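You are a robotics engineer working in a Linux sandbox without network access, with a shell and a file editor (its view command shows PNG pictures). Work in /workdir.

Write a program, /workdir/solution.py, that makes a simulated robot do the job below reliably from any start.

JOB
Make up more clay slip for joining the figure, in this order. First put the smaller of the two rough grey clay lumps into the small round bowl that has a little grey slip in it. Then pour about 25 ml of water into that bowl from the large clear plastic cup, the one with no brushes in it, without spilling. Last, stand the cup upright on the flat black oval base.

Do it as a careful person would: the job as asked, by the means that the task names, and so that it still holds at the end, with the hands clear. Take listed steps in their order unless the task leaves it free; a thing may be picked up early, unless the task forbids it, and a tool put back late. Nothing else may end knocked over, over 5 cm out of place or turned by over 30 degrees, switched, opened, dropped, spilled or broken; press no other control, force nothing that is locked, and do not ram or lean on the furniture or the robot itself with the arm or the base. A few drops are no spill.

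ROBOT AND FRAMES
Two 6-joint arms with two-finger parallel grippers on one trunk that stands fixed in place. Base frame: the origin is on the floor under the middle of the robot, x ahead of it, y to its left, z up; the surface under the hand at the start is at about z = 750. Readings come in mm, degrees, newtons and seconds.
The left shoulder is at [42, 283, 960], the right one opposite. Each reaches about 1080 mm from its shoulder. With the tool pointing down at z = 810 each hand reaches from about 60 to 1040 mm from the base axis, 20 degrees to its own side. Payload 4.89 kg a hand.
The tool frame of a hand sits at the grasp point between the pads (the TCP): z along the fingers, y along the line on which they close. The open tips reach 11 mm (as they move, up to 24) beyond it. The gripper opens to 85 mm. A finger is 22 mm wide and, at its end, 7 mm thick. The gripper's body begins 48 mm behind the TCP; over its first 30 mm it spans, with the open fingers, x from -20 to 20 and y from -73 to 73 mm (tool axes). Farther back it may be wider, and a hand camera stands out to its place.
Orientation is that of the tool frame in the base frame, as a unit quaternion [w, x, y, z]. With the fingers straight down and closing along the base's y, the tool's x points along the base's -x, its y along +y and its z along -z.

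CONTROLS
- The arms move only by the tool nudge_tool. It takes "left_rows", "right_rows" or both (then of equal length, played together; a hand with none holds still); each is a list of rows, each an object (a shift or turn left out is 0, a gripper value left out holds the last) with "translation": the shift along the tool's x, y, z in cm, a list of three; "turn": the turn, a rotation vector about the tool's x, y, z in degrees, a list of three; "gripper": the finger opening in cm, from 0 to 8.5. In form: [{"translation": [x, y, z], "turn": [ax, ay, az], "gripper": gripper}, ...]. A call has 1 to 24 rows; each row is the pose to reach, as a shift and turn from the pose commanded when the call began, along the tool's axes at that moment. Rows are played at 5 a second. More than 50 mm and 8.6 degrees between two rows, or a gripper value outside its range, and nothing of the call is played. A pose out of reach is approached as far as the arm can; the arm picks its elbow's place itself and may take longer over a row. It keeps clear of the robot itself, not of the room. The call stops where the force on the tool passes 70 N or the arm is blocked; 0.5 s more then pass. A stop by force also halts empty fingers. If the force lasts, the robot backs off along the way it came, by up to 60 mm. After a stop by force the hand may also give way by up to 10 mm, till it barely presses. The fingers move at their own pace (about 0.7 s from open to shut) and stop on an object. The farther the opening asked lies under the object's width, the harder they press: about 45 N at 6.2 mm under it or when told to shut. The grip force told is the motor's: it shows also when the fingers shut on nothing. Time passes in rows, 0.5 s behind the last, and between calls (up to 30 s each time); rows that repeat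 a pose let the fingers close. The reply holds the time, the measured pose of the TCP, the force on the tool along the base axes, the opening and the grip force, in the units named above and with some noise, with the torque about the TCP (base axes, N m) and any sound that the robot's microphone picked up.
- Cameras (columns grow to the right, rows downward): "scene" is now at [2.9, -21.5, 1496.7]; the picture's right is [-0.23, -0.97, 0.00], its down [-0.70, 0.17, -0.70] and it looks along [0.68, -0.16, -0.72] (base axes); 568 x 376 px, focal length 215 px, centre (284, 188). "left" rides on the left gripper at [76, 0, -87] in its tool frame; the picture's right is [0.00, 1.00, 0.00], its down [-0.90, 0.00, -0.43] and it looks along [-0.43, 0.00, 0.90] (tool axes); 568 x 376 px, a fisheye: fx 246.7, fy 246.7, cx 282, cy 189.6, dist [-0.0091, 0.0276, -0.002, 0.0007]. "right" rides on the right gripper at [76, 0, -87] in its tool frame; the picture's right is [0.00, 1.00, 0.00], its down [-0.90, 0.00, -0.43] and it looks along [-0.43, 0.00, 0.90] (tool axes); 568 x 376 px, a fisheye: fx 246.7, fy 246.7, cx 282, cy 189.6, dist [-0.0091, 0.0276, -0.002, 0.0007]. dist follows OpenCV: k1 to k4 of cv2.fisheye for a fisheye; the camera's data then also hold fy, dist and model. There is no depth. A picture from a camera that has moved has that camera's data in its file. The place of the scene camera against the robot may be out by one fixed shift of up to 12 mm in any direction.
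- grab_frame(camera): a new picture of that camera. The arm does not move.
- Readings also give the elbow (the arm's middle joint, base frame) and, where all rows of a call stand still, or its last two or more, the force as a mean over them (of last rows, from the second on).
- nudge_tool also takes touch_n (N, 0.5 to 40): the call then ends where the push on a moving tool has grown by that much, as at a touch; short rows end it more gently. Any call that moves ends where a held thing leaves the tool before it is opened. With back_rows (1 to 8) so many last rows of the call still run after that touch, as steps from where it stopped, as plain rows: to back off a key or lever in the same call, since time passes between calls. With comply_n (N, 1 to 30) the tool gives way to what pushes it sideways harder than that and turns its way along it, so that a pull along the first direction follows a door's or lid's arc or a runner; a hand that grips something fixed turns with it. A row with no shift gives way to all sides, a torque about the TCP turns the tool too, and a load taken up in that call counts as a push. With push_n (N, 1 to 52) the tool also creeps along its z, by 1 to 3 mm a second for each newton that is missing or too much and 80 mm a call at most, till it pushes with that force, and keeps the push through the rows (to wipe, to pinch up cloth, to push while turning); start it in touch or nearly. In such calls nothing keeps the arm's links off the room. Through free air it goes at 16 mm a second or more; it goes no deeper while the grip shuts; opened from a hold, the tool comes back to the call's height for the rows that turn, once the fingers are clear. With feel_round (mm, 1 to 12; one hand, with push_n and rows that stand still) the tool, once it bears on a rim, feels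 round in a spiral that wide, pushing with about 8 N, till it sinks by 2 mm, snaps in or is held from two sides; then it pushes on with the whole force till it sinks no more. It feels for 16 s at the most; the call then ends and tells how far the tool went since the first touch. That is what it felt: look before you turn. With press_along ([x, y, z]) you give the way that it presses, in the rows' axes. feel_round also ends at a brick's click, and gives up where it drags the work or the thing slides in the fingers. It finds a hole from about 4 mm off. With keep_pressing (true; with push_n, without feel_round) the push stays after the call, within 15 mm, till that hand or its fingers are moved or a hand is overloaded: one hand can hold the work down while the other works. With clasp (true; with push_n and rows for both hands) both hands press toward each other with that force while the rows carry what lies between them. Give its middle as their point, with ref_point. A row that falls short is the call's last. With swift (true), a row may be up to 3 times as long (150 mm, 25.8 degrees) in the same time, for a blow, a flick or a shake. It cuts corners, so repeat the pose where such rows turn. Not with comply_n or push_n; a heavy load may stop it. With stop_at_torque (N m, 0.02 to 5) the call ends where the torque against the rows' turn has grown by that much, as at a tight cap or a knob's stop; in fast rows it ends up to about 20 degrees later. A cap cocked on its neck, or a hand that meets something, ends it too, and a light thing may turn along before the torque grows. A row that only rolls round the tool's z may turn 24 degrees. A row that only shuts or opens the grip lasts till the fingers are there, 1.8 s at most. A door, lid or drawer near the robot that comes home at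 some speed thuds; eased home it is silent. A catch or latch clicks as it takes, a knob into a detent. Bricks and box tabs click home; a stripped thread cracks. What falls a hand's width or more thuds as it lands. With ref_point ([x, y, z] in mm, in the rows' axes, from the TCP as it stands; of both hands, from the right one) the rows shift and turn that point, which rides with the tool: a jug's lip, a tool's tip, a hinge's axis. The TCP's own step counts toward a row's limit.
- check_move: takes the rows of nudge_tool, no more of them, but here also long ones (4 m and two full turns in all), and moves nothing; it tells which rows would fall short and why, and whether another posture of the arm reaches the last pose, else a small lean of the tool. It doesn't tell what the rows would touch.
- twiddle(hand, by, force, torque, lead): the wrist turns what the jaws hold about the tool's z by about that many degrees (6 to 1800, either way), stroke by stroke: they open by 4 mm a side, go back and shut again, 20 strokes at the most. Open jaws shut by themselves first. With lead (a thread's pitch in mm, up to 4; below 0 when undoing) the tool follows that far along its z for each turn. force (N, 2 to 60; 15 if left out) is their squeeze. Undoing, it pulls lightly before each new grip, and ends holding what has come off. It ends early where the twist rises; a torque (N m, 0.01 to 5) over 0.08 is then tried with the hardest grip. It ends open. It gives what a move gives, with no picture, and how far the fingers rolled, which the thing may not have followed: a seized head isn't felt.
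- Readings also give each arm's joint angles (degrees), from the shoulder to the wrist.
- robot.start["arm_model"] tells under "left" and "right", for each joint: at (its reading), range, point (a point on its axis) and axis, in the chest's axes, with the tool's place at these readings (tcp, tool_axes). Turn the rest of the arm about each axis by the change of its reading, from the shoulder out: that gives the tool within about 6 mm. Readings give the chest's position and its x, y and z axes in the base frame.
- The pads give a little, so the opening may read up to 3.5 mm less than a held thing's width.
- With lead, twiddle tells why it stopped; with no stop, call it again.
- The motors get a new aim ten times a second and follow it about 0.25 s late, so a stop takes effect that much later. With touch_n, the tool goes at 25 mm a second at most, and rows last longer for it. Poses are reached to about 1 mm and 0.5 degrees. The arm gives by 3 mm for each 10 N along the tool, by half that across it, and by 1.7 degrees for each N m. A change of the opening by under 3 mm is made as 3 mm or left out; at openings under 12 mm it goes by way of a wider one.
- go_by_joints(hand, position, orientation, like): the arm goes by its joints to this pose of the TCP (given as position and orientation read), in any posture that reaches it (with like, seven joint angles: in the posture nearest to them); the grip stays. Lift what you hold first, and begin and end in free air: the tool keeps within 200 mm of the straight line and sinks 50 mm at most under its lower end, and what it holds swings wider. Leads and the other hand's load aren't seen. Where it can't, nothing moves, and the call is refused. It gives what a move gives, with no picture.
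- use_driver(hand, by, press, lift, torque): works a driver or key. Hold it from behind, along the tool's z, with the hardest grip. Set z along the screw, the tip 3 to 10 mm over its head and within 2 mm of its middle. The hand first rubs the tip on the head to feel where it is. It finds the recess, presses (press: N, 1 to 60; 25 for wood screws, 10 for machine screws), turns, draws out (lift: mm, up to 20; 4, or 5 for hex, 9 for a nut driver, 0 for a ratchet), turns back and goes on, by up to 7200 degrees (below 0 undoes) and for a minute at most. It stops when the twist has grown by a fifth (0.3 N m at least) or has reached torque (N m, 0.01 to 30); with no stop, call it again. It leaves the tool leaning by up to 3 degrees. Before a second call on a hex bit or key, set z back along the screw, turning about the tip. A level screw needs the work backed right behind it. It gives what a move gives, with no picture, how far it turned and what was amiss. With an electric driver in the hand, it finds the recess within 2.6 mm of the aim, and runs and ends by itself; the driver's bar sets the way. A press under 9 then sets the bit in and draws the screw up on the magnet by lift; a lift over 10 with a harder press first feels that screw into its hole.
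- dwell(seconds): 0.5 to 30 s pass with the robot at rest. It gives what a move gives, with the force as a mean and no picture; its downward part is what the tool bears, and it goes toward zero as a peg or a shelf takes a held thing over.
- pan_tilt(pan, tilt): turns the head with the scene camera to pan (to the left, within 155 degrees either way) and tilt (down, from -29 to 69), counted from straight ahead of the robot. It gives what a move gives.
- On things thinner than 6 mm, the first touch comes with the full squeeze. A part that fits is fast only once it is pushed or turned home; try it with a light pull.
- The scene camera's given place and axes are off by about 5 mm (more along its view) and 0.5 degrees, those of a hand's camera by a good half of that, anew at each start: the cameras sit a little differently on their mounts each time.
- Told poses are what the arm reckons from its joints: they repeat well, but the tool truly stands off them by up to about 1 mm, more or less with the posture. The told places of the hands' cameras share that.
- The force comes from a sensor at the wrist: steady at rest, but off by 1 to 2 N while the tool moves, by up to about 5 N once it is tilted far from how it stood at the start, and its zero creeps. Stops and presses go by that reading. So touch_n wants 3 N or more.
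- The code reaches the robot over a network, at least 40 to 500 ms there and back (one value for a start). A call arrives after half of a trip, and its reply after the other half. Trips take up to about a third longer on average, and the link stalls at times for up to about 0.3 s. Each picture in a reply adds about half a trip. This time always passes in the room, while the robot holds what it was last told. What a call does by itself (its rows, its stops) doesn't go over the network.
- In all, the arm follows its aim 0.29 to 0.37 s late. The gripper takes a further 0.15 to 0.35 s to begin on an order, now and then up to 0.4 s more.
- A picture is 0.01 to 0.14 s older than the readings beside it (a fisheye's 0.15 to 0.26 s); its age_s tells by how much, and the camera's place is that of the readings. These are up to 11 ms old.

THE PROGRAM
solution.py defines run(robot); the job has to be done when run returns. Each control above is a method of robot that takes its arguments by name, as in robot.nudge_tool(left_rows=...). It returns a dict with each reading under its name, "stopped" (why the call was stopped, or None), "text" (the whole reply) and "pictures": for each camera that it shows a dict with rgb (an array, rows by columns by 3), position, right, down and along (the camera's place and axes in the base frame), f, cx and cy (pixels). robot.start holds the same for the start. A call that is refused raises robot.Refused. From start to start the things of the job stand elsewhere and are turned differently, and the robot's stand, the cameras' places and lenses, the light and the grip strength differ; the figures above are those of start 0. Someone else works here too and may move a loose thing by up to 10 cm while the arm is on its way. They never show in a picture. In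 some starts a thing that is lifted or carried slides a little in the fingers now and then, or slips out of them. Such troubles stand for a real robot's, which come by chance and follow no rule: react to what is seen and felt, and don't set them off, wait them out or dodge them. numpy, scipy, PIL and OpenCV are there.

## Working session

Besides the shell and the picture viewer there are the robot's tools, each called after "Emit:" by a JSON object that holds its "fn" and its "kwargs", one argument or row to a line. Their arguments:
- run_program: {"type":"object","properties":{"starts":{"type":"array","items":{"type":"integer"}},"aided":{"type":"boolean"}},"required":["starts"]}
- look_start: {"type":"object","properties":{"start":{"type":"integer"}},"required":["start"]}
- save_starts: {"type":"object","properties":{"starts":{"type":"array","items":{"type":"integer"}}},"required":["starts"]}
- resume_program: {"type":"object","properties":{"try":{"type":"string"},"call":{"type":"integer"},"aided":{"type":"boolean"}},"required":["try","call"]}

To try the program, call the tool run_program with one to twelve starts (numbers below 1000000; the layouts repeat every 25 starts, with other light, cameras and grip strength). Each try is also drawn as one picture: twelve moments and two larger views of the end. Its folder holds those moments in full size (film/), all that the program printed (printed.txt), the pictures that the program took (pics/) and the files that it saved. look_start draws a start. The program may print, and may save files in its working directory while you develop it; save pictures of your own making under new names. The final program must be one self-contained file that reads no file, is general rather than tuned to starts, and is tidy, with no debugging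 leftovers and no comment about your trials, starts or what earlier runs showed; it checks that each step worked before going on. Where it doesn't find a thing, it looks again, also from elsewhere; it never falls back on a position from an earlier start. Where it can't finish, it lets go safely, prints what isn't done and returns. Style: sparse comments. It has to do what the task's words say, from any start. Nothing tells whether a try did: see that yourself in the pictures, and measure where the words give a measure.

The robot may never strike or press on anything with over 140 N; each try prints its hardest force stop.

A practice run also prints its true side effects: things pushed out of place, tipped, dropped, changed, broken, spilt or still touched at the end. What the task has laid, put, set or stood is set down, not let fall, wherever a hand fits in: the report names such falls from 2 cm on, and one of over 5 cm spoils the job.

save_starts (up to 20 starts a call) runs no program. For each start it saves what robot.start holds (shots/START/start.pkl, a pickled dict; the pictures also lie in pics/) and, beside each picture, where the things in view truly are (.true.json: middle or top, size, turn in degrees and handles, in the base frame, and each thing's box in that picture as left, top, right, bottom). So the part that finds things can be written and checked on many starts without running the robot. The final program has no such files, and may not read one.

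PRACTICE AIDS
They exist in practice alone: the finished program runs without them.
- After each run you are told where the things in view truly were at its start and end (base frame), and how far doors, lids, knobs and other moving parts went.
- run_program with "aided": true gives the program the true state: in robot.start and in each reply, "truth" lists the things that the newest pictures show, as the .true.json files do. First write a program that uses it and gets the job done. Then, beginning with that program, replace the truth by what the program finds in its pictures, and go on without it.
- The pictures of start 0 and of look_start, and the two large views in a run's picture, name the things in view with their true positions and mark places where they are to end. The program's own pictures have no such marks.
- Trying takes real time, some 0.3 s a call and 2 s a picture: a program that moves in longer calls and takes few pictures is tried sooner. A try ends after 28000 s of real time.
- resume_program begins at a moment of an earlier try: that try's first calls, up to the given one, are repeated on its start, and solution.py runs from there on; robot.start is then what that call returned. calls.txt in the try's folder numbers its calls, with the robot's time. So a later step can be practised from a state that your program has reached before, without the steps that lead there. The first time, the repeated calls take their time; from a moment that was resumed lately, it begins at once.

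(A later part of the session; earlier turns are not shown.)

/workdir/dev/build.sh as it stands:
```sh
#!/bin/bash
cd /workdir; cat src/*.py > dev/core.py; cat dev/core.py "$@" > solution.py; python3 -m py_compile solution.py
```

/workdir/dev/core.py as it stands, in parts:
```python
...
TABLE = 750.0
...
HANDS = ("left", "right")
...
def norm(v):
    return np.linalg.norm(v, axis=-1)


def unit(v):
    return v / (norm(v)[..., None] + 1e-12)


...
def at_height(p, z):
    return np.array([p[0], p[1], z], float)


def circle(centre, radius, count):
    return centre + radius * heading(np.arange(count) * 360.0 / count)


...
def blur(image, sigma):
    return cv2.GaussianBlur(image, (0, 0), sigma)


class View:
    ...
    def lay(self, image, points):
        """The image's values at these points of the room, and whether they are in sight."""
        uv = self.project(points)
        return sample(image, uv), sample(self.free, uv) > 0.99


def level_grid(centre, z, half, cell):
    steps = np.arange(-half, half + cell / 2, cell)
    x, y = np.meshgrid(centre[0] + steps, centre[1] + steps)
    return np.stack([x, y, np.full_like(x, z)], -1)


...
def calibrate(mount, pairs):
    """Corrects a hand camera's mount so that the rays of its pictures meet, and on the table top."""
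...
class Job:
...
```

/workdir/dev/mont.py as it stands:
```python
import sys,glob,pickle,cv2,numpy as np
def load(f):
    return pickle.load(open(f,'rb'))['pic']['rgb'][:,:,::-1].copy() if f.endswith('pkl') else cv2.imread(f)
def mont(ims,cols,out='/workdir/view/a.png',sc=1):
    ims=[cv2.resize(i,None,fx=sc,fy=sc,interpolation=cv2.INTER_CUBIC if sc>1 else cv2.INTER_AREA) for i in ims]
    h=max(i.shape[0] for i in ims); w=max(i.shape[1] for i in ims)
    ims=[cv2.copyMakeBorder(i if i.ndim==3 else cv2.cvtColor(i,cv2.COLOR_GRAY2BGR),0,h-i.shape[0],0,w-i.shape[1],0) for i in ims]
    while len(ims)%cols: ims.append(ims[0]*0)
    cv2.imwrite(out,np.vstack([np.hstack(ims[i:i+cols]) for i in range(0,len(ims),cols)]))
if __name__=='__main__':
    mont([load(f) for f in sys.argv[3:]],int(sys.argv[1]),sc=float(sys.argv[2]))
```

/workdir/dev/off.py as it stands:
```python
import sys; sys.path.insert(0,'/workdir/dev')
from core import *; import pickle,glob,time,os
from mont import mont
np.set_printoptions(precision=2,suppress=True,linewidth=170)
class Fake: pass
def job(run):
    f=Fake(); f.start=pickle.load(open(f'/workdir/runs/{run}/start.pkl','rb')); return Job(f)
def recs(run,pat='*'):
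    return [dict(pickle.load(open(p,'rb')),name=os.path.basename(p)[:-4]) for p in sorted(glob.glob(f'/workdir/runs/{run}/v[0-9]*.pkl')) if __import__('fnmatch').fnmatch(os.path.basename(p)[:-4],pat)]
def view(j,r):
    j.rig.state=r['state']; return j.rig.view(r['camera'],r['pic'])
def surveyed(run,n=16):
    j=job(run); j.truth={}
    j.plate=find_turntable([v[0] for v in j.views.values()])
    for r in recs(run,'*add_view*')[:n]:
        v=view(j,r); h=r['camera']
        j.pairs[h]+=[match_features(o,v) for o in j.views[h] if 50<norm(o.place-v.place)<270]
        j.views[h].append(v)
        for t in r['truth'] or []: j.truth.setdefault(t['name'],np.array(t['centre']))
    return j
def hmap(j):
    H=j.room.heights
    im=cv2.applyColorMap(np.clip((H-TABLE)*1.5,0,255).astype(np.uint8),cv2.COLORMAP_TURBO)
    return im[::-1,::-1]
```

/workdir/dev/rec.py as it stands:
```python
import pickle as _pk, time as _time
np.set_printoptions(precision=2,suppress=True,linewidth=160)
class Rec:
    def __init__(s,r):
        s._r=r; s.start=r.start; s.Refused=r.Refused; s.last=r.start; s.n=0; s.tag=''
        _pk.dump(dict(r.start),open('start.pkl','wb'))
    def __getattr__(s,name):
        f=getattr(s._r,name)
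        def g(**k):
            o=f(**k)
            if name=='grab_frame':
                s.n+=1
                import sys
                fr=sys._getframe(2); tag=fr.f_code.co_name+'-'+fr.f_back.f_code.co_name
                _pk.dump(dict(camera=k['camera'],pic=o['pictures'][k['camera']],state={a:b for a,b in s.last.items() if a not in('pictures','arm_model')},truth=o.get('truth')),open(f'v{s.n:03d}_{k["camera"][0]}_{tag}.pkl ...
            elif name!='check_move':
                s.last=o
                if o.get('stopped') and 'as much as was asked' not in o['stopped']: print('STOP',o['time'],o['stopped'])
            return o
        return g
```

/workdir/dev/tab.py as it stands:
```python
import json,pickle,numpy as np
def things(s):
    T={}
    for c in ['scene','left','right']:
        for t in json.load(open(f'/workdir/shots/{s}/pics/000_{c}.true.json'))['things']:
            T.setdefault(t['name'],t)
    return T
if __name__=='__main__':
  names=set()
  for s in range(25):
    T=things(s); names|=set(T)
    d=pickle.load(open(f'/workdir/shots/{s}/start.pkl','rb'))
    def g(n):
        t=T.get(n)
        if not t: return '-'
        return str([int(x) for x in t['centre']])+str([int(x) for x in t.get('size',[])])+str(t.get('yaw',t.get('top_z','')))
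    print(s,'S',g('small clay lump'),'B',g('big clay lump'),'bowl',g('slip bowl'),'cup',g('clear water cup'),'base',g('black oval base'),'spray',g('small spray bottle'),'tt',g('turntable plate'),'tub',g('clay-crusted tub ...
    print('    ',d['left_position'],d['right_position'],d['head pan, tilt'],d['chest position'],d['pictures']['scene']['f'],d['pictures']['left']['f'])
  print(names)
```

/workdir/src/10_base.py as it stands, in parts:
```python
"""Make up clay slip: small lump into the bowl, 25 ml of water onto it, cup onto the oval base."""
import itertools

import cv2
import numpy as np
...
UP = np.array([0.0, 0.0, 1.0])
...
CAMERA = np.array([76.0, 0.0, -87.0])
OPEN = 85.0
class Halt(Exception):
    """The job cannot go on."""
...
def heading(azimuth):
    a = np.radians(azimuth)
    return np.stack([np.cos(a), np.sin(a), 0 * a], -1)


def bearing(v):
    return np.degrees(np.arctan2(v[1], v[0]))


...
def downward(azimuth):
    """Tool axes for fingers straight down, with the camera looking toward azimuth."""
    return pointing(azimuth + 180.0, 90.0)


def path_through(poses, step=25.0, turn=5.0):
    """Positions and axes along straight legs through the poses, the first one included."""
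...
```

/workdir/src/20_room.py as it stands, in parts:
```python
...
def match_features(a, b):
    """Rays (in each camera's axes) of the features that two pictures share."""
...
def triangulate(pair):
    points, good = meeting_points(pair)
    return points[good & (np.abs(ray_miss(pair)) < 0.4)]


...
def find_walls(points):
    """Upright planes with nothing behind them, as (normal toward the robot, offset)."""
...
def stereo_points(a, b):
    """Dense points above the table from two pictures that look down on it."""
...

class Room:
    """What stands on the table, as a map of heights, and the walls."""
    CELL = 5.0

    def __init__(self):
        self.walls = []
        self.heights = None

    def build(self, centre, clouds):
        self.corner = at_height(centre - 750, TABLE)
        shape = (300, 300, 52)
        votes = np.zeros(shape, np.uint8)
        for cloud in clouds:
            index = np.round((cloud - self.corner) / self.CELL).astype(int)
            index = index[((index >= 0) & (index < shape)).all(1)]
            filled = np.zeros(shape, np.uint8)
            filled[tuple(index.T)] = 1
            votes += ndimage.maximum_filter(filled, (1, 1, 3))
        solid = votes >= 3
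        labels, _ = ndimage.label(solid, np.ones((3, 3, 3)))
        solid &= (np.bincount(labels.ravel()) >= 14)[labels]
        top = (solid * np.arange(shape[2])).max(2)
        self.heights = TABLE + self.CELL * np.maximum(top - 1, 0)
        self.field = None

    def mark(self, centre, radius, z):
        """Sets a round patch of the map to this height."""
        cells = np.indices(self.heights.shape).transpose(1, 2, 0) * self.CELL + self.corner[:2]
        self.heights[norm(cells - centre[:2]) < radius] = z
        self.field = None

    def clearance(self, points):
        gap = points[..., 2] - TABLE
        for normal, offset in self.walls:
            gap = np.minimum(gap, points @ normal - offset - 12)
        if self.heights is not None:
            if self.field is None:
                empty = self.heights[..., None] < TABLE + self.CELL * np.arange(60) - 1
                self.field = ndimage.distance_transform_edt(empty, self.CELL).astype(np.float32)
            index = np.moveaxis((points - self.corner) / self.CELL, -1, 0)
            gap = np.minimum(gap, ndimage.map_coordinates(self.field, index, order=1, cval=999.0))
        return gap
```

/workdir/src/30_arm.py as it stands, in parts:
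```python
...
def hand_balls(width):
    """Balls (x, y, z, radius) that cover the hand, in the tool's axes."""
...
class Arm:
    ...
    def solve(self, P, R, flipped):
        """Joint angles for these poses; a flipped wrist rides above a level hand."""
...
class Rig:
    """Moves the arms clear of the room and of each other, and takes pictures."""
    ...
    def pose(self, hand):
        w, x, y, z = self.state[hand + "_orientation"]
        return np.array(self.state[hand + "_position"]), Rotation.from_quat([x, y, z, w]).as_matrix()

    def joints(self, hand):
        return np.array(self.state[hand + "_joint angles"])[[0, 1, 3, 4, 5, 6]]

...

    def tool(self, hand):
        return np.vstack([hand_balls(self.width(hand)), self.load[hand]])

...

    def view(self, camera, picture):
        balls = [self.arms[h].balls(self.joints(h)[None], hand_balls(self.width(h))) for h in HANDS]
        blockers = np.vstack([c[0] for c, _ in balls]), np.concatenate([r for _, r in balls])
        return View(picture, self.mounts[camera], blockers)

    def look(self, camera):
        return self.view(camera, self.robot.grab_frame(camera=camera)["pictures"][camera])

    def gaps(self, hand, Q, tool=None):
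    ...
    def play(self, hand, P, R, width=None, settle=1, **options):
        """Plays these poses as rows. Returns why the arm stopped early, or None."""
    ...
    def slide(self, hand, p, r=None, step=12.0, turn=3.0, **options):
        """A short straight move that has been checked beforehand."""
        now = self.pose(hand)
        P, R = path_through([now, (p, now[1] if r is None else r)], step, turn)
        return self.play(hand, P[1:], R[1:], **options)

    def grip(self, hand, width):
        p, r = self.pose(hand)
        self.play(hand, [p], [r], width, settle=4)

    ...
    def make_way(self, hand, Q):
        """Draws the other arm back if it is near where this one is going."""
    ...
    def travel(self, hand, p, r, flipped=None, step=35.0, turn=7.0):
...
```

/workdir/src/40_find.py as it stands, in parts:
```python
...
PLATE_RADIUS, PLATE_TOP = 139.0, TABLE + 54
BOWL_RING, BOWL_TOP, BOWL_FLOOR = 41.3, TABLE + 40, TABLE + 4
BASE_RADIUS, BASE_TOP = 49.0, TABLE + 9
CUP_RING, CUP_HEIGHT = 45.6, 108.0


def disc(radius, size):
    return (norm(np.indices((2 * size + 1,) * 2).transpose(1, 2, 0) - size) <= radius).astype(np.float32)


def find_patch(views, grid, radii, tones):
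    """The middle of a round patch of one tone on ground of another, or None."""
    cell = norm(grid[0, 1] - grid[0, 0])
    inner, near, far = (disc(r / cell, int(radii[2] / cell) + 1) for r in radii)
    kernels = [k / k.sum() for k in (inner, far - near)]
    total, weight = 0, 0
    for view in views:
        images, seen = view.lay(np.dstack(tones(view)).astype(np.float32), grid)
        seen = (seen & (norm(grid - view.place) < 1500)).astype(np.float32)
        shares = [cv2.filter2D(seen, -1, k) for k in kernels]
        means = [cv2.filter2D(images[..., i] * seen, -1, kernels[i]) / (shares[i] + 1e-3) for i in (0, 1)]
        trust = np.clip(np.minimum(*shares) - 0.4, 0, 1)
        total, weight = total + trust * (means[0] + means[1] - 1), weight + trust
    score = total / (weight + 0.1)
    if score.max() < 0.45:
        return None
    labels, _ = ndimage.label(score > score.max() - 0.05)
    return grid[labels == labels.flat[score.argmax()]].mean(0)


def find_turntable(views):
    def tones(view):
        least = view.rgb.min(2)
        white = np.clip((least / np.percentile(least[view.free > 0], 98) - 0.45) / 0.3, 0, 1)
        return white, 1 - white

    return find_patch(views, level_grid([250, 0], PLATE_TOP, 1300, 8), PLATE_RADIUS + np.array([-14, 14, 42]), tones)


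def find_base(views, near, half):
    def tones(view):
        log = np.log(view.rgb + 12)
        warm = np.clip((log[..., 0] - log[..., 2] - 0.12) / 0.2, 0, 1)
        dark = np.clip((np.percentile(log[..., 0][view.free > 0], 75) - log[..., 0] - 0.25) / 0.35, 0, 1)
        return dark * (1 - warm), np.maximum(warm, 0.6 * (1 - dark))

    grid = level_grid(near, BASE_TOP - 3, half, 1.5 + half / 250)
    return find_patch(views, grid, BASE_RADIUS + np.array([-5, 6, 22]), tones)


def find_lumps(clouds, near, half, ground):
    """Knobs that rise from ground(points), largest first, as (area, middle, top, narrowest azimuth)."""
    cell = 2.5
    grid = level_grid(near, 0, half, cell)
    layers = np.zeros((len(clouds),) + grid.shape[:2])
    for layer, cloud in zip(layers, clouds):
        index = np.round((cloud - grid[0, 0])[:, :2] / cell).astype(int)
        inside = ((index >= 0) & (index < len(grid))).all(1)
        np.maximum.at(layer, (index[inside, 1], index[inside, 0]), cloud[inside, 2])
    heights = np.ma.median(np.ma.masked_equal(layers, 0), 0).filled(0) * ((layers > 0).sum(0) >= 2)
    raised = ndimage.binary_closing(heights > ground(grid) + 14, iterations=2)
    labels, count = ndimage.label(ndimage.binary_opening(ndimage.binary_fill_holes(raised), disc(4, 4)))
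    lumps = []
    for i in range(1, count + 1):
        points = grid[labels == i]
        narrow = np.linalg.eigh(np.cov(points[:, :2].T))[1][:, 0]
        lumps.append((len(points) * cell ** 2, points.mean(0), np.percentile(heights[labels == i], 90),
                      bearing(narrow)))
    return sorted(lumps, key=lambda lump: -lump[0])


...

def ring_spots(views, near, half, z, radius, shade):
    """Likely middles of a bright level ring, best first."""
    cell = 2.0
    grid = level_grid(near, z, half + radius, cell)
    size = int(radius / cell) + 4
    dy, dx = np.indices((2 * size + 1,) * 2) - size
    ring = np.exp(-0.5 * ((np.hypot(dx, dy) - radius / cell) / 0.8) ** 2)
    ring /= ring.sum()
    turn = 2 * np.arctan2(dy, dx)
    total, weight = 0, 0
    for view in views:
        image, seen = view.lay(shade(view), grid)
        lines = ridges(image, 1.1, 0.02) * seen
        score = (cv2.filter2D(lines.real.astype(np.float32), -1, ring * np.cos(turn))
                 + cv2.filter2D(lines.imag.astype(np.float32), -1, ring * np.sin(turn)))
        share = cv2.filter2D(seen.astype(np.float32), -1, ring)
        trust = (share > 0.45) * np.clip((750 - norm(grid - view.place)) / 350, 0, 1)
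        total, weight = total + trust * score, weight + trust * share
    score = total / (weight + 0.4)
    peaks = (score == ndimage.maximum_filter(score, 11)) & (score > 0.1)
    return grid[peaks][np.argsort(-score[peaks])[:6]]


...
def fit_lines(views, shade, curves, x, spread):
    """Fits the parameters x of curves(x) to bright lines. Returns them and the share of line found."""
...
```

View /workdir/view/a.png

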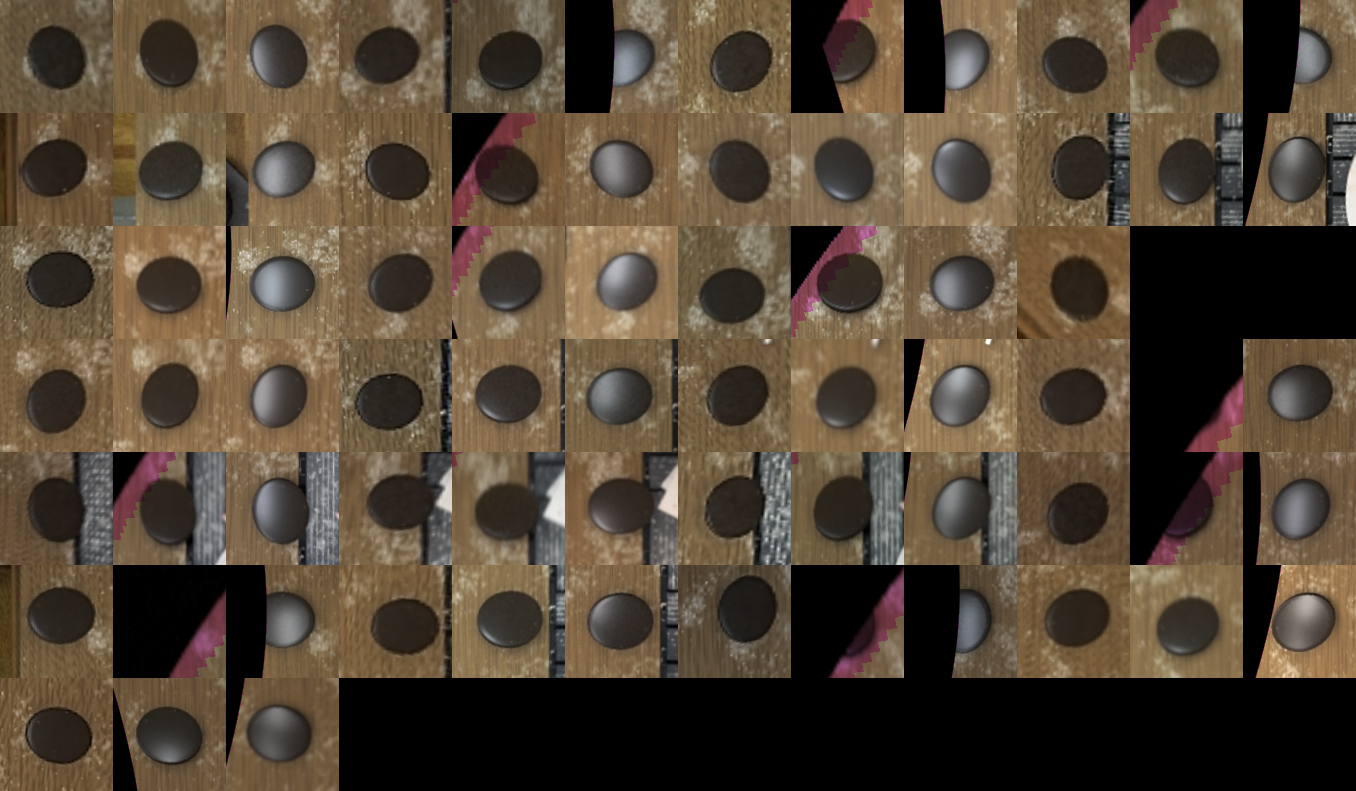

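```bash
cd /workdir && python3 - <<'E'
s=open('src/40_find.py').read()
a=s.index('def find_patch'); b=s.index('def find_lumps')
s=s[:a]+'''def find_turntable(views):
    """The middle of the big white plate on dark ground, or None."""
    cell = 8.0
    grid = level_grid([250, 0], PLATE_TOP, 1300, cell)
    inside = disc((PLATE_RADIUS - 14) / cell, 23)
    around = disc((PLATE_RADIUS + 42) / cell, 23) - disc((PLATE_RADIUS + 14) / cell, 23)
    total, weight = 0, 0
    for view in views:
        least = view.rgb.min(2)
        white = np.clip((least / np.percentile(least[view.free > 0], 98) - 0.45) / 0.3, 0, 1)
        white, seen = view.lay(white.astype(np.float32), grid)
        seen = (seen & (norm(grid - view.place) < 1500)).astype(np.float32)
        shares = [cv2.filter2D(seen, -1, k / k.sum()) for k in (inside, around)]
        means = [cv2.filter2D(white * seen, -1, k / k.sum()) / (share + 1e-3)
                 for k, share in zip((inside, around), shares)]
        trust = np.clip(np.minimum(*shares) - 0.4, 0, 1)
        total, weight = total + trust * (means[0] - means[1]), weight + trust
    score = total / (weight + 0.1)
    best = np.unravel_index(score.argmax(), score.shape)
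    return grid[best] if score[best] > 0.5 else None


'''+s[b:]
s=s.replace('''def ring_spots(views, near, half, z, radius, shade):
    """Likely middles of a bright level ring, best first."""
    cell = 2.0
''','''def ring_spots(views, near, half, z, radius, shade, cell=2.0):
    """Likely middles of a bright level ring, best first."""
''').replace("np.clip((750 - norm(grid - view.place)) / 350, 0, 1)","np.clip(2 - norm(grid - view.place) / (190 * cell), 0, 1)")
s+='''def nearest_views(views, points, count=4):
    showing = [v for v in views if v.lay(v.free, points)[1].mean() > 0.45]
    return sorted(showing, key=lambda v: norm(v.place - points.mean(0)))[:count]


def find_ring(views, near, half, z, radius, shade):
    """The middle of the level ring of this size and height that shows best, or None."""
    best, most = None, 0.7
    for spot in ring_spots(views, near, half, z, radius, shade):
        close = nearest_views(views, circle(spot, radius, 24))
        if close:
            x, share = fit_lines(close, shade, lambda x: circle(x[:3], x[3], 72), [*spot, radius],
                                 [3, 3, 4 if len(close) > 1 else 0.1, 2])
            share -= 0.08 * max(abs(x[3] - radius) - 1, 0) + 0.03 * max(abs(x[2] - z) - 3, 0)
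            if share > most:
                best, most = x[:3], share
    return best


def find_bowl(views, near, half):
    return find_ring(views, near, half, BOWL_TOP, BOWL_RING, lambda v: 0.5 * v.light + v.blue)


def find_cup(views, near, half, foot=TABLE):
    return find_ring(views, near, half, foot + CUP_HEIGHT, CUP_RING, lambda v: v.light)


def find_base(views, near, half):
    """The middle of the dark oval, or None."""
    def tone(view):
        return view.blue - 0.5 * view.light

    def edges(view):
        image = blur(tone(view), 0.8)
        return 0.2 * np.hypot(cv2.Sobel(image, -1, 1, 0), cv2.Sobel(image, -1, 0, 1))

    def oval(x, scale=1.0):
        ring = circle(0, scale, 72)
        stretch = np.array([[x[2], x[3], 0], [x[3], -x[2], 0], [0, 0, 0]])
        return at_height(x, BASE_TOP - 3) + ring * BASE_RADIUS + ring @ stretch

    best, most = None, 0.7
    for spot in ring_spots(views, near, half, BASE_TOP - 3, BASE_RADIUS, edges, 4.0):
        close = nearest_views(views, circle(spot, BASE_RADIUS, 24), 3)
        if close:
            x, share = fit_lines(close, edges, oval, [*spot[:2], 0, 0], [3, 3, 3, 3])
            step = np.hstack([v.lay(tone(v), oval(x, 0.88))[0] - v.lay(tone(v), oval(x, 1.15))[0] for v in close])
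            share -= 2 * max(0.2 - np.median(step), 0) + 0.05 * abs(norm(x[2:]) - 4)
            print('      ',x.round(1),round(share,2),np.median(step).round(2),len(close))
            if share > most:
                best, most = at_height(x, BASE_TOP), share
    return best


'''
open('src/40_find.py','w').write(s)
E
cat > dev/t1.py <<'E'
from off import *
from tab import things
for s in range(25):
    f=Fake(); f.start=pickle.load(open(f'/workdir/shots/{s}/start.pkl','rb')); j=Job(f)
    V=[v[0] for v in j.views.values()]; T=things(s)
    p=find_turntable(V); t=time.time(); b=find_base(V,p,900)
    tb=T.get('black oval base',{}).get('centre')
    print(s,tb,None if b is None else (b-(tb or 0))[:2].round(),round(time.time()-t,1))
for s in (0,1,11,14):
    j=surveyed(f'009_start{s}')
    for h in HANDS: calibrate(j.rig.mounts[h],j.pairs[h])
    V=[v for vs in j.views.values() for v in vs]
    t=time.time(); b=find_base(V,j.plate,800); print(s,b-j.truth['black oval base'],time.time()-t, find_bowl(V,j.plate,520)-j.truth['slip bowl'],find_cup(V,j.plate,520)-j.truth['clear water cup'])
E
cd dev && ./build.sh && python3 t1.py > /tmp/o.txt; grep -v '^   ' /tmp/o.txt; tail -28 /tmp/o.txt
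```

```text
0 [499.0, -181.0, 754.0] [-1. -2.] 0.4
1 [419.0, -311.0, 754.0] None 0.5
2 [344.0, -139.0, 754.0] None 0.5
3 [422.0, -158.0, 754.0] None 0.5
4 [398.0, -224.0, 754.0] [1. 0.] 0.4
5 [435.0, -21.0, 754.0] [ 0. -0.] 0.4
6 [466.0, 159.0, 754.0] None 0.5
7 [467.0, -1.0, 754.0] None 0.5
8 [419.0, -131.0, 754.0] [-1.  2.] 0.5
9 [440.0, 34.0, 754.0] [ 5. -1.] 0.5
10 [466.0, -252.0, 754.0] None 0.5
11 [65.0, -886.0, 754.0] [9. 9.] 0.3
12 [457.0, -104.0, 754.0] None 0.5
13 [479.0, -17.0, 754.0] [-3. -0.] 0.5
14 [455.0, -37.0, 754.0] [-1.  1.] 0.5
15 [441.0, -166.0, 754.0] [-0. -3.] 0.4
16 [535.0, -87.0, 754.0] [-3.  4.] 0.5
17 [479.0, -289.0, 754.0] None 0.5
18 [532.0, -123.0, 754.0] [ 1. -1.] 0.4
19 [402.0, -63.0, 754.0] None 0.5
20 [353.0, -256.0, 754.0] None 0.4
21 [499.0, 73.0, 754.0] [ 627. -345.] 0.4
22 [422.0, -274.0, 754.0] None 0.5
23 [460.0, 13.0, 754.0] None 0.5
24 [374.0, 103.0, 754.0] [ 810. -469.] 0.4
0 [-0.97  2.07  5.  ] 1.0259270668029785 [-0.3   0.7  19.98] [-0.28  1.58 53.68]
1 [ 0.37 -0.82  5.  ] 1.0386579036712646 [-0.25  0.8  20.18] [ 1.6  -1.22 53.6 ]
11 [0.78 0.9  5.  ] 1.0164930820465088 [-0.31  1.7  19.98] [ 0.56  0.92 53.96]
14 [-1.05  2.48  5.  ] 1.0713391304016113 [-1.29  0.9  19.91] [-1.53  2.87 54.09]
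       [ 498.  -178.9   -2.4    3. ] 0.99 0.47 3
       [1143.9  116.6    2.2   -1.5] -0.71 -0.43 3
       [964.3 252.8  -0.7  -1. ] -0.96 -0.6 3
       [935.5 900.3  -1.1  -2.8] 0.26 0.03 3
       [1030.8  907.5    2.7    1. ] 0.09 -0.02 3
       [962.6 753.9   2.7  -0.9] 0.58 0.3 3
0 [-0.97  2.07  5.  ] 1.0259270668029785 [-0.3   0.7  19.98] [-0.28  1.58 53.68]
       [ 419.4 -311.8    2.7   -2.9] 1.0 0.47 3
       [1042.    22.3   -2.6    0.5] -0.68 -0.45 3
       [865.4 155.7  -0.5   0.8] -1.11 -0.63 3
       [835.1 797.8   0.   -2.3] 0.2 0.02 3
       [931.  807.3   3.9   1.5] -0.04 -0.08 3
       [916.  540.5   0.7  -0.2] -0.79 -0.37 3
1 [ 0.37 -0.82  5.  ] 1.0386579036712646 [-0.25  0.8  20.18] [ 1.6  -1.22 53.6 ]
       [  65.8 -885.1   -1.3    3.6] 0.95 0.44 3
       [  821.8 -1143.9     0.3    -0.6] -0.93 -0.58 3
       [ 790.4 -924.8    1.2    0.8] -1.04 -0.61 3
       [ 133.5 -505.2   -0.7    0.3] 0.04 0.09 2
       [1284.5 -387.6    4.6    3.8] 0.16 0.05 3
       [1058.8 -669.2   -2.1   -4.8] -0.13 -0.03 3
11 [0.78 0.9  5.  ] 1.0164930820465088 [-0.31  1.7  19.98] [ 0.56  0.92 53.96]
       [453.9 -34.5  -0.2  -4. ] 0.99 0.44 3
       [913.1 204.3  -0.4   0.1] -1.0 -0.59 3
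       [1091.6   79.     1.2    0.9] -0.76 -0.45 3
       [883.2 848.2  -0.3  -1.1] 0.15 0.04 3
       [975.4 857.    0.8   0.5] -0.23 -0.12 3
       [850.6 778.8   4.9  -3.2] -0.09 -0.17 3
14 [-1.05  2.48  5.  ] 1.0713391304016113 [-1.29  0.9  19.91] [-1.53  2.87 54.09]
```

```bash
cd /workdir && python3 - <<'E'
s=open('src/40_find.py').read()
s=s.replace("            print('      ',x.round(1),round(share,2),np.median(step).round(2),len(close))\n","")
s=s.replace("[np.argsort(-score[peaks])[:6]]","[np.argsort(-score[peaks])[:8]]")
s+='''def shift_since(views, view, point, radius):
    """How far the patch round this point has shifted since the earlier views, or None if it is gone."""
    cell, reach = 1.5, 10
    grid = level_grid(point, point[2], radius + reach * cell, cell)
    inner = (slice(reach, -reach),) * 2
    earlier = nearest_views(views, circle(point, radius, 12), 8)
    if not earlier:
        return None
    old = max(earlier, key=lambda v: unit(v.place - point) @ unit(view.place - point))
    before, now = (blur(v.lay(v.light, grid)[0], 1.2) for v in (old, view))
    match = cv2.matchTemplate(now, before[inner], cv2.TM_CCOEFF_NORMED)
    row, column = np.unravel_index(match.argmax(), match.shape)
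    print("match", match.max(), column - reach, row - reach)
    return np.array([column - reach, row - reach, 0]) * cell if match.max() > 0.6 else None


def roughness(view, point, radius):
    grid = level_grid(point, point[2], radius, 1.0)
    image = view.lay(view.light, grid)[0]
    return (blur(image, 1) - blur(image, 4))[norm(grid - point) < radius].std()


'''
open('src/40_find.py','w').write(s)

s=open('src/20_room.py').read()
a=s.index('class Room'); b=s.index('    def mark(')
s=s[:a]+'''class Room:
    """What stands on the table, as a map of heights, and the walls."""
    CELL, SIZE = 5.0, 480

    def __init__(self):
        self.corner = np.array([-500.0, -1700.0, TABLE])
        self.heights = np.full((self.SIZE, self.SIZE + 200), TABLE)
        self.walls, self.field = [], None

    def add(self, clouds):
        """Takes in what at least three of these clouds agree on."""
        shape = self.heights.shape + (52,)
        index = [np.round((cloud - self.corner) / self.CELL).astype(int) for cloud in clouds]
        cells = [np.ravel_multi_index(i[((i >= [0, 0, 1]) & (i < np.add(shape, [0, 0, -1]))).all(1)].T, shape)
                 for i in index]
        cells, votes = np.unique(np.concatenate([np.unique(c[:, None] + [-1, 0, 1]) for c in cells]),
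                                 return_counts=True)
        solid = np.zeros(shape, bool)
        solid.flat[cells[votes >= 3]] = True
        labels = ndimage.label(solid, np.ones((3, 3, 3)))[0][solid]
        x, y, z = np.argwhere(solid)[np.bincount(labels)[labels] >= 14].T
        np.maximum.at(self.heights, (x, y), TABLE + self.CELL * (z - 1))
        self.field = None

    def ground(self, points):
        index = np.moveaxis((points - self.corner)[..., :2] / self.CELL, -1, 0)
        return ndimage.map_coordinates(ndimage.maximum_filter(self.heights, 3), index, order=0, cval=TABLE)

    def mark(self, centre, radius, z):
        """Sets a round patch of the map to this height."""
        cells = np.indices(self.heights.shape).transpose(1, 2, 0) * self.CELL + self.corner[:2]
        self.heights[norm(cells - centre[:2]) < radius] = z
        self.field = None

    def clearance(self, points):
        if self.field is None:
            flat = [ndimage.distance_transform_edt(self.heights < z - 1, self.CELL) if self.heights.max() > z - 1
                    else np.full(self.heights.shape, 999.0) for z in TABLE + self.CELL * np.arange(60)]
            self.field = np.array(flat, np.float32) ** 2
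        gap = points[..., 2] - TABLE
        return gap


'''
open('/tmp/room_try.py','w').write(s)
E
echo
```

```text
(no output)
```

```bash
cd /workdir && python3 - <<'E'
s=open('src/20_room.py').read()
a=s.index('    def build('); b=s.index('    def mark(')
s=s[:a]+'''    def add(self, centre, clouds):
        """Takes in what at least three of these clouds agree on."""
        shape = (300, 300, 52)
        if self.heights is None:
            self.corner, self.heights = at_height(centre - 750, TABLE), np.full(shape[:2], TABLE)
        votes = np.zeros(shape, np.uint8)
        for cloud in clouds:
            index = np.round((cloud - self.corner) / self.CELL).astype(int)
            index = index[((index >= 0) & (index < shape)).all(1)]
            filled = np.zeros(shape, np.uint8)
            filled[tuple(index.T)] = 1
            votes += ndimage.maximum_filter(filled, (1, 1, 3))
        solid = votes >= 3
        labels, _ = ndimage.label(solid, np.ones((3, 3, 3)))
        solid &= (np.bincount(labels.ravel()) >= 14)[labels]
        top = (solid * np.arange(shape[2])).max(2)
        self.heights, self.field = np.maximum(self.heights, TABLE + self.CELL * (top - 1)), None

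    def ground(self, points):
        index = np.moveaxis((points - self.corner)[..., :2] / self.CELL, -1, 0)
        return ndimage.map_coordinates(ndimage.maximum_filter(self.heights, 3), index, order=0, cval=TABLE)

'''+s[b:]
s=s.replace('''class Room:''','''def clouds_from(views):
    return [stereo_points(a, b) for a, b in itertools.combinations(views, 2)
            if a.mount is b.mount and 85 < norm(a.place - b.place) < 200]


class Room:''')
open('src/20_room.py','w').write(s)

s=open('src/30_arm.py').read()
s=s.replace('''    def view(self, camera, picture):
        balls = [self.arms[h].balls(self.joints(h)[None], hand_balls(self.width(h))) for h in HANDS]
''','''    def view(self, camera, picture, opaque=False):
        balls = [self.arms[h].balls(self.joints(h)[None], self.tool(h) if opaque else hand_balls(self.width(h)))
                 for h in HANDS]
''').replace('''    def look(self, camera):
        return self.view(camera, self.robot.grab_frame(camera=camera)["pictures"][camera])
''','''    def look(self, camera, opaque=False):
        return self.view(camera, self.robot.grab_frame(camera=camera)["pictures"][camera], opaque)
''').replace('''    def tool(self, hand):''','''    def squeeze(self, hand):
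        return self.state[hand + "_grasp_force"]

    def tool(self, hand):''')
open('src/30_arm.py','w').write(s)
E
cat > src/50_job.py <<'E'
# ---------------------------------------------------------------- the job

class Scout:
    """Looks round with the hand cameras and keeps track of where things are."""

    def __init__(self, rig):
        self.rig, self.room = rig, rig.room
        self.views = [rig.view(camera, picture) for camera, picture in rig.robot.start["pictures"].items()]
        self.pairs = []

    def snap(self, hand):
        view = self.rig.look(hand)
        self.pairs += [match_features(old, view) for old in self.views
                       if old.mount is view.mount and 50 < norm(old.place - view.place) < 270]
        self.views.append(view)
        return view

    def hover(self, spot, z, azimuth, hands=HANDS):
        """Brings a hand's camera over this spot, or as near as it gets. Returns the hand."""
        rig, r = self.rig, downward(azimuth)
        hands = sorted(hands, key=lambda h: norm(rig.arms[h].base - spot))
        for back, hand in itertools.product((0, 50, 100, 160, 230), hands):
            p = at_height(spot + back * unit(rig.arms[hand].base - spot), z) - r @ CAMERA
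            if rig.margins(hand, p[None], r[None], False)[0] > 25:
                rig.travel(hand, p, r, False)
                return hand
        return None

    def take_in(self, views):
        """Brings the cameras' mounts, the walls and the map up to date. Returns the new clouds."""
        for hand in HANDS:
            mount = self.rig.mounts[hand]
            calibrate(mount, [pair for pair in self.pairs if pair[0].mount is mount])
        self.room.walls = find_walls(np.vstack([triangulate(pair) for pair in self.pairs]))
        clouds = clouds_from(views)
        self.room.add(self.plate, clouds)
        return clouds

    def survey(self):
        rig = self.rig
        for hand in HANDS:
            p, r = rig.pose(hand)
            rig.travel(hand, at_height(p + [-80, 0, 0], max(p[2], TABLE + 300)), r)
            self.snap(hand)
        self.plate = find_turntable(self.views)
        for pan in (0, -45, 45, -80, 80):
            if self.plate is None:
                rig.state = rig.robot.pan_tilt(pan=pan, tilt=42)
                self.views.append(rig.look("scene"))
                self.plate = find_turntable(self.views[-1:])
        if self.plate is None:
            raise Halt("the turntable with the clay was not found")
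        self.outward, first = unit(at_height(self.plate, 0)), len(self.views)
        stations = [(10, -40), (30, -170), (110, -290), (160, -150), (170, -10), (300, -70), (290, -210)]
        for side in (1, -1):
            across = side * np.cross(UP, self.outward)
            hands = [min(HANDS, key=lambda h: norm(rig.arms[h].base - self.plate - 160 * across))]
            for i, (aside, ahead) in enumerate(stations):
                hand = self.hover(self.plate + aside * across + ahead * self.outward, TABLE + 380,
                                  bearing(self.outward) + (35 if i % 2 else -35), hands)
                if hand:
                    self.snap(hand)
        self.clouds = self.take_in(self.views[first:])
        self.plate = next(p for p in (find_turntable(self.views), self.plate) if p is not None)

    def look_round(self, spot, hands=HANDS):
        """Four pictures from above this spot."""
        hands = [min(hands, key=lambda h: norm(self.rig.arms[h].base - spot))]
        azimuth = bearing(spot - self.rig.arms[hands[0]].base)
        ahead, aside = heading(azimuth), heading(azimuth + 90)
        views = [self.snap(hands[0]) for a, b in ((-105, -55), (-105, 55), (-10, 55), (-10, -55))
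                 if self.hover(spot + a * ahead + b * aside, TABLE + 350, azimuth - 0.3 * b, hands)]
        self.clouds = self.take_in(views)
        return views

    def seek(self, name, finder, near=None):
        """Finds a thing in the pictures so far or near where it was, else from other places."""
        middle = self.plate - 120 * self.outward
        found = finder(self.views, middle, 560) if near is None else finder(self.look_round(near), near, 160)
        for turn in range(0, 360, 60):
            if found is None:
                spot = middle + 280 * heading(turn) if near is None else near + 110 * heading(turn)
                found = finder(self.look_round(spot), spot, 220)
        if found is None:
            raise Halt(f"the {name} was not found")
        return found


class Job:
    def __init__(self, robot):
        self.rig = Rig(robot)
        self.room, self.scout = self.rig.room, Scout(self.rig)

    def get_bearings(self):
        scout = self.scout
        scout.survey()
        self.lump = self.smaller_lump()
        self.bowl = scout.seek("slip bowl", find_bowl)
        self.cup = scout.seek("clear cup", find_cup)
        self.base = scout.seek("oval base", find_base)
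        self.room.mark(self.bowl, BOWL_RING + 12, TABLE)

    # ------------------------------------------------------------ the lump

    def smaller_lump(self):
        scout = self.scout

        def plate(points):
            return np.where(norm((points - scout.plate)[..., :2]) < PLATE_RADIUS + 5, PLATE_TOP, np.inf)

        for _ in range(3):
            lumps = [lump for lump in find_lumps(scout.clouds, scout.plate, 170, plate) if lump.area > 1100]
            if len(lumps) == 2 and lumps[1].area < 0.8 * lumps[0].area:
                self.room.mark(lumps[1].middle, 40, PLATE_TOP)
                return lumps[1]
            scout.look_round(scout.plate)
        raise Halt("the two clay lumps were not found")

    def find_lump_again(self, near):
        """The lump is the knob of its size that the map did not have."""
        heights = self.room.heights
        for shift in (0, 0, -90, 90):
            self.scout.look_round(near + shift * self.scout.outward)
            self.room.heights, self.room.field = heights, None
            lumps = find_lumps(self.scout.clouds, near, 190, self.room.ground)
            lumps = [lump for lump in lumps if 0.5 < lump.area / self.lump.area < 1.5]
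            if lumps:
                return min(lumps, key=lambda lump: abs(lump.area - self.lump.area))
        raise Halt("the small lump was not found again")

    def best_top_down(self, hand, p, azimuths, width, cost):
        """The axes among these that leave most room at p and above it, with their rating."""
        R = np.array([downward(a) for a in azimuths])
        margins = np.min([self.rig.margins(hand, np.array([p + UP * dz]), r[None], False, hand_balls(width))
                          for dz in (0, 30, 70) for r in R], 1).reshape(3, -1).min(0)
        rating = np.minimum(margins, 12) - cost
        return rating.max(), R[rating.argmax()]

    def take_lump(self, lump):
        """Picks the lump up. Returns the hand, or None if it has not got it."""
        rig = self.rig
        p = at_height(lump.middle, max(lump.top + 3, self.room.ground(lump.middle[None])[0] + 28))
        skews = np.array([0, -12, 12, -25, 25] * 2)
        options = []
        for hand in HANDS:
            natural = bearing(p - rig.arms[hand].base)
            azimuths = lump.narrow + np.repeat([90, -90], 5) + skews
            cost = 0.1 * np.abs(skews) + 1 - np.cos(np.radians(azimuths - natural))
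            take, r = self.best_top_down(hand, p, azimuths, 68, cost)
            put = self.release_pose(hand, r)[0]
            options.append((min(take, put) - norm(self.bowl - rig.arms[hand].base) / 500, hand, r))
        rating, hand, r = max(options, key=lambda option: option[0])
        print("lump", lump, [(round(o[0], 1), o[1], bearing(-o[2][:, 0])) for o in options])
        if rating < -12:
            raise Halt("no room to take the lump and put it into the bowl")
        rig.travel(hand, p + UP * 70, r, False)
        rig.grip(hand, 70)
        shift = shift_since(self.scout.views, rig.look(hand), at_height(p, lump.top - 6), 36)
        if shift is None or norm(shift) > 5:
            return None
        rig.slide(hand, p + UP * 30, r)
        if not rig.slide(hand, p, r, touch_n=5):
            for width in np.arange(56, 27, -3.5):
                rig.grip(hand, width)
                print("grip", width, rig.width(hand), rig.squeeze(hand))
                if rig.squeeze(hand) > 3:
                    rig.load[hand] = np.array([[x, 0, 15, 19] for x in (-12, 12)], float)
                    rig.slide(hand, p + UP * 30, r, step=6)
                    return hand
        self.drop_back(hand)
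        return None

    def drop_back(self, hand):
        self.rig.load[hand] = np.zeros((0, 4))
        self.rig.grip(hand, 62)
        self.rig.slide(hand, self.rig.pose(hand)[0] + UP * 70)

    def release_pose(self, hand, r):
        """Rating, place and axes of the hand with its fingertips a little way inside the bowl."""
        p = at_height(self.bowl, BOWL_TOP + 7)
        turns = np.arange(-180, 180, 15)
        rating, r = self.best_top_down(hand, p, bearing(-r[:, 0]) + turns, 50, np.abs(turns) / 60)
        return rating, p, r

    def carry_lump(self, hand):
        """Carries the lump low to the bowl and lets it go there. False if it was lost on the way."""
        rig = self.rig
        for _ in range(4):
            p0, r0 = rig.pose(hand)
            _, p, r = self.release_pose(hand, r0)
            for z in PLATE_TOP + np.array([60, 80, 110, 170]):
                P, R = path_through([(p0, r0), (at_height(p0, z), r0), (at_height(p, z), r)], 12, 5)
                if rig.margins(hand, P, R, False)[2:].min() > 6:
                    break
            rig.make_way(hand, rig.arms[hand].solve(P, R, False))
            stopped = rig.play(hand, P[1:], R[1:])
            print("carried", stopped, rig.width(hand), rig.squeeze(hand))
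            if stopped or rig.squeeze(hand) < 1:
                return False
            view = rig.look(hand, opaque=True)
            seen = find_bowl([view], self.bowl, 130)
            if seen is None:
                rig.slide(hand, at_height(p, z + 90) - 50 * r[:, 0], r)
                view = rig.look(hand, opaque=True)
                seen = find_bowl([view], self.bowl, 150)
            print("bowl", self.bowl, seen)
            if seen is None:
                raise Halt("the bowl is no longer where it was")
            moved, self.bowl = norm((seen - self.bowl)[:2]), seen
            if moved < 6 and norm((rig.pose(hand)[0] - p)[:2]) < 5:
                break
            self.room.mark(self.bowl, BOWL_RING + 4, TABLE)
        p = at_height(self.bowl, p[2])
        rig.slide(hand, p + UP * 32, r)
        rig.slide(hand, p, r, touch_n=4)
        if rig.squeeze(hand) < 1:
            return False
        slack = rig.width(hand) + rig.squeeze(hand) / 0.6 + 2
        print("release", rig.pose(hand)[0], rig.width(hand), rig.squeeze(hand), slack)
        rig.grip(hand, slack)
        rig.load[hand] = np.zeros((0, 4))
        rig.slide(hand, rig.pose(hand)[0] + UP * 8, step=4)
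        rig.grip(hand, slack + 4)
        rig.slide(hand, rig.pose(hand)[0] + UP * 60, step=6)
        return True

    def lump_in_bowl(self, hand):
        rig = self.rig
        rig.grip(hand, OPEN)
        self.scout.hover(self.bowl - 20 * self.scout.outward, TABLE + 260, bearing(self.scout.outward), [hand])
        view = rig.look(hand)
        seen = find_bowl([view], self.bowl, 130)
        self.bowl = self.scout.seek("slip bowl", find_bowl, self.bowl) if seen is None else seen
        rough = roughness(view, at_height(self.bowl, BOWL_FLOOR + 24), 20)
        print("in bowl", self.bowl, rough)
        return rough > 0.025

    def put_lump_in_bowl(self):
        lump = self.lump
        for _ in range(6):
            hand, near = self.take_lump(lump), lump.middle
            if hand:
                if not self.carry_lump(hand):
                    self.drop_back(hand)
                if self.lump_in_bowl(hand):
                    self.room.mark(self.bowl, BOWL_RING + 3, BOWL_TOP)
                    return
                near = (near + self.bowl) / 2
            lump = self.find_lump_again(near)
        raise Halt("the lump could not be brought into the bowl")


E
python3 - <<'E'
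s=open('/workdir/src/40_find.py').read()
s=s.replace('''        lumps.append((len(points) * cell ** 2, points.mean(0), np.percentile(heights[labels == i], 90),
                      bearing(narrow)))
    return sorted(lumps, key=lambda lump: -lump[0])''','''        lumps.append(Lump(len(points) * cell ** 2, points.mean(0), np.percentile(heights[labels == i], 90),
                          bearing(narrow)))
    return sorted(lumps, key=lambda lump: -lump.area)''').replace(', largest first, as (area, middle, top, narrowest azimuth)."""',', largest first."""')
s=s.replace('CUP_RING, CUP_HEIGHT = 45.6, 108.0\n','CUP_RING, CUP_HEIGHT = 45.6, 108.0\n\nLump = namedtuple("Lump", "area middle top narrow")\n')
open('/workdir/src/40_find.py','w').write(s)
s=open('/workdir/src/10_base.py').read()
s=s.replace('import itertools\n','import itertools\nfrom collections import namedtuple\n')
open('/workdir/src/10_base.py','w').write(s)
E
cat > dev/e7.py <<'E'
def run(robot):
    j=Job(Rec(robot)); t=_time.time()
    j.get_bearings(); print(j.scout.plate,j.room.walls,j.bowl,j.cup,j.base,j.rig.state['time'])
    j.put_lump_in_bowl(); print('done',j.rig.state['time'])
    V=j.scout.look_round(j.cup); print(find_cup(V,j.cup,150),j.room.walls)
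E
dev/build.sh dev/rec.py dev/e7.py
```

```text
(no output)
```

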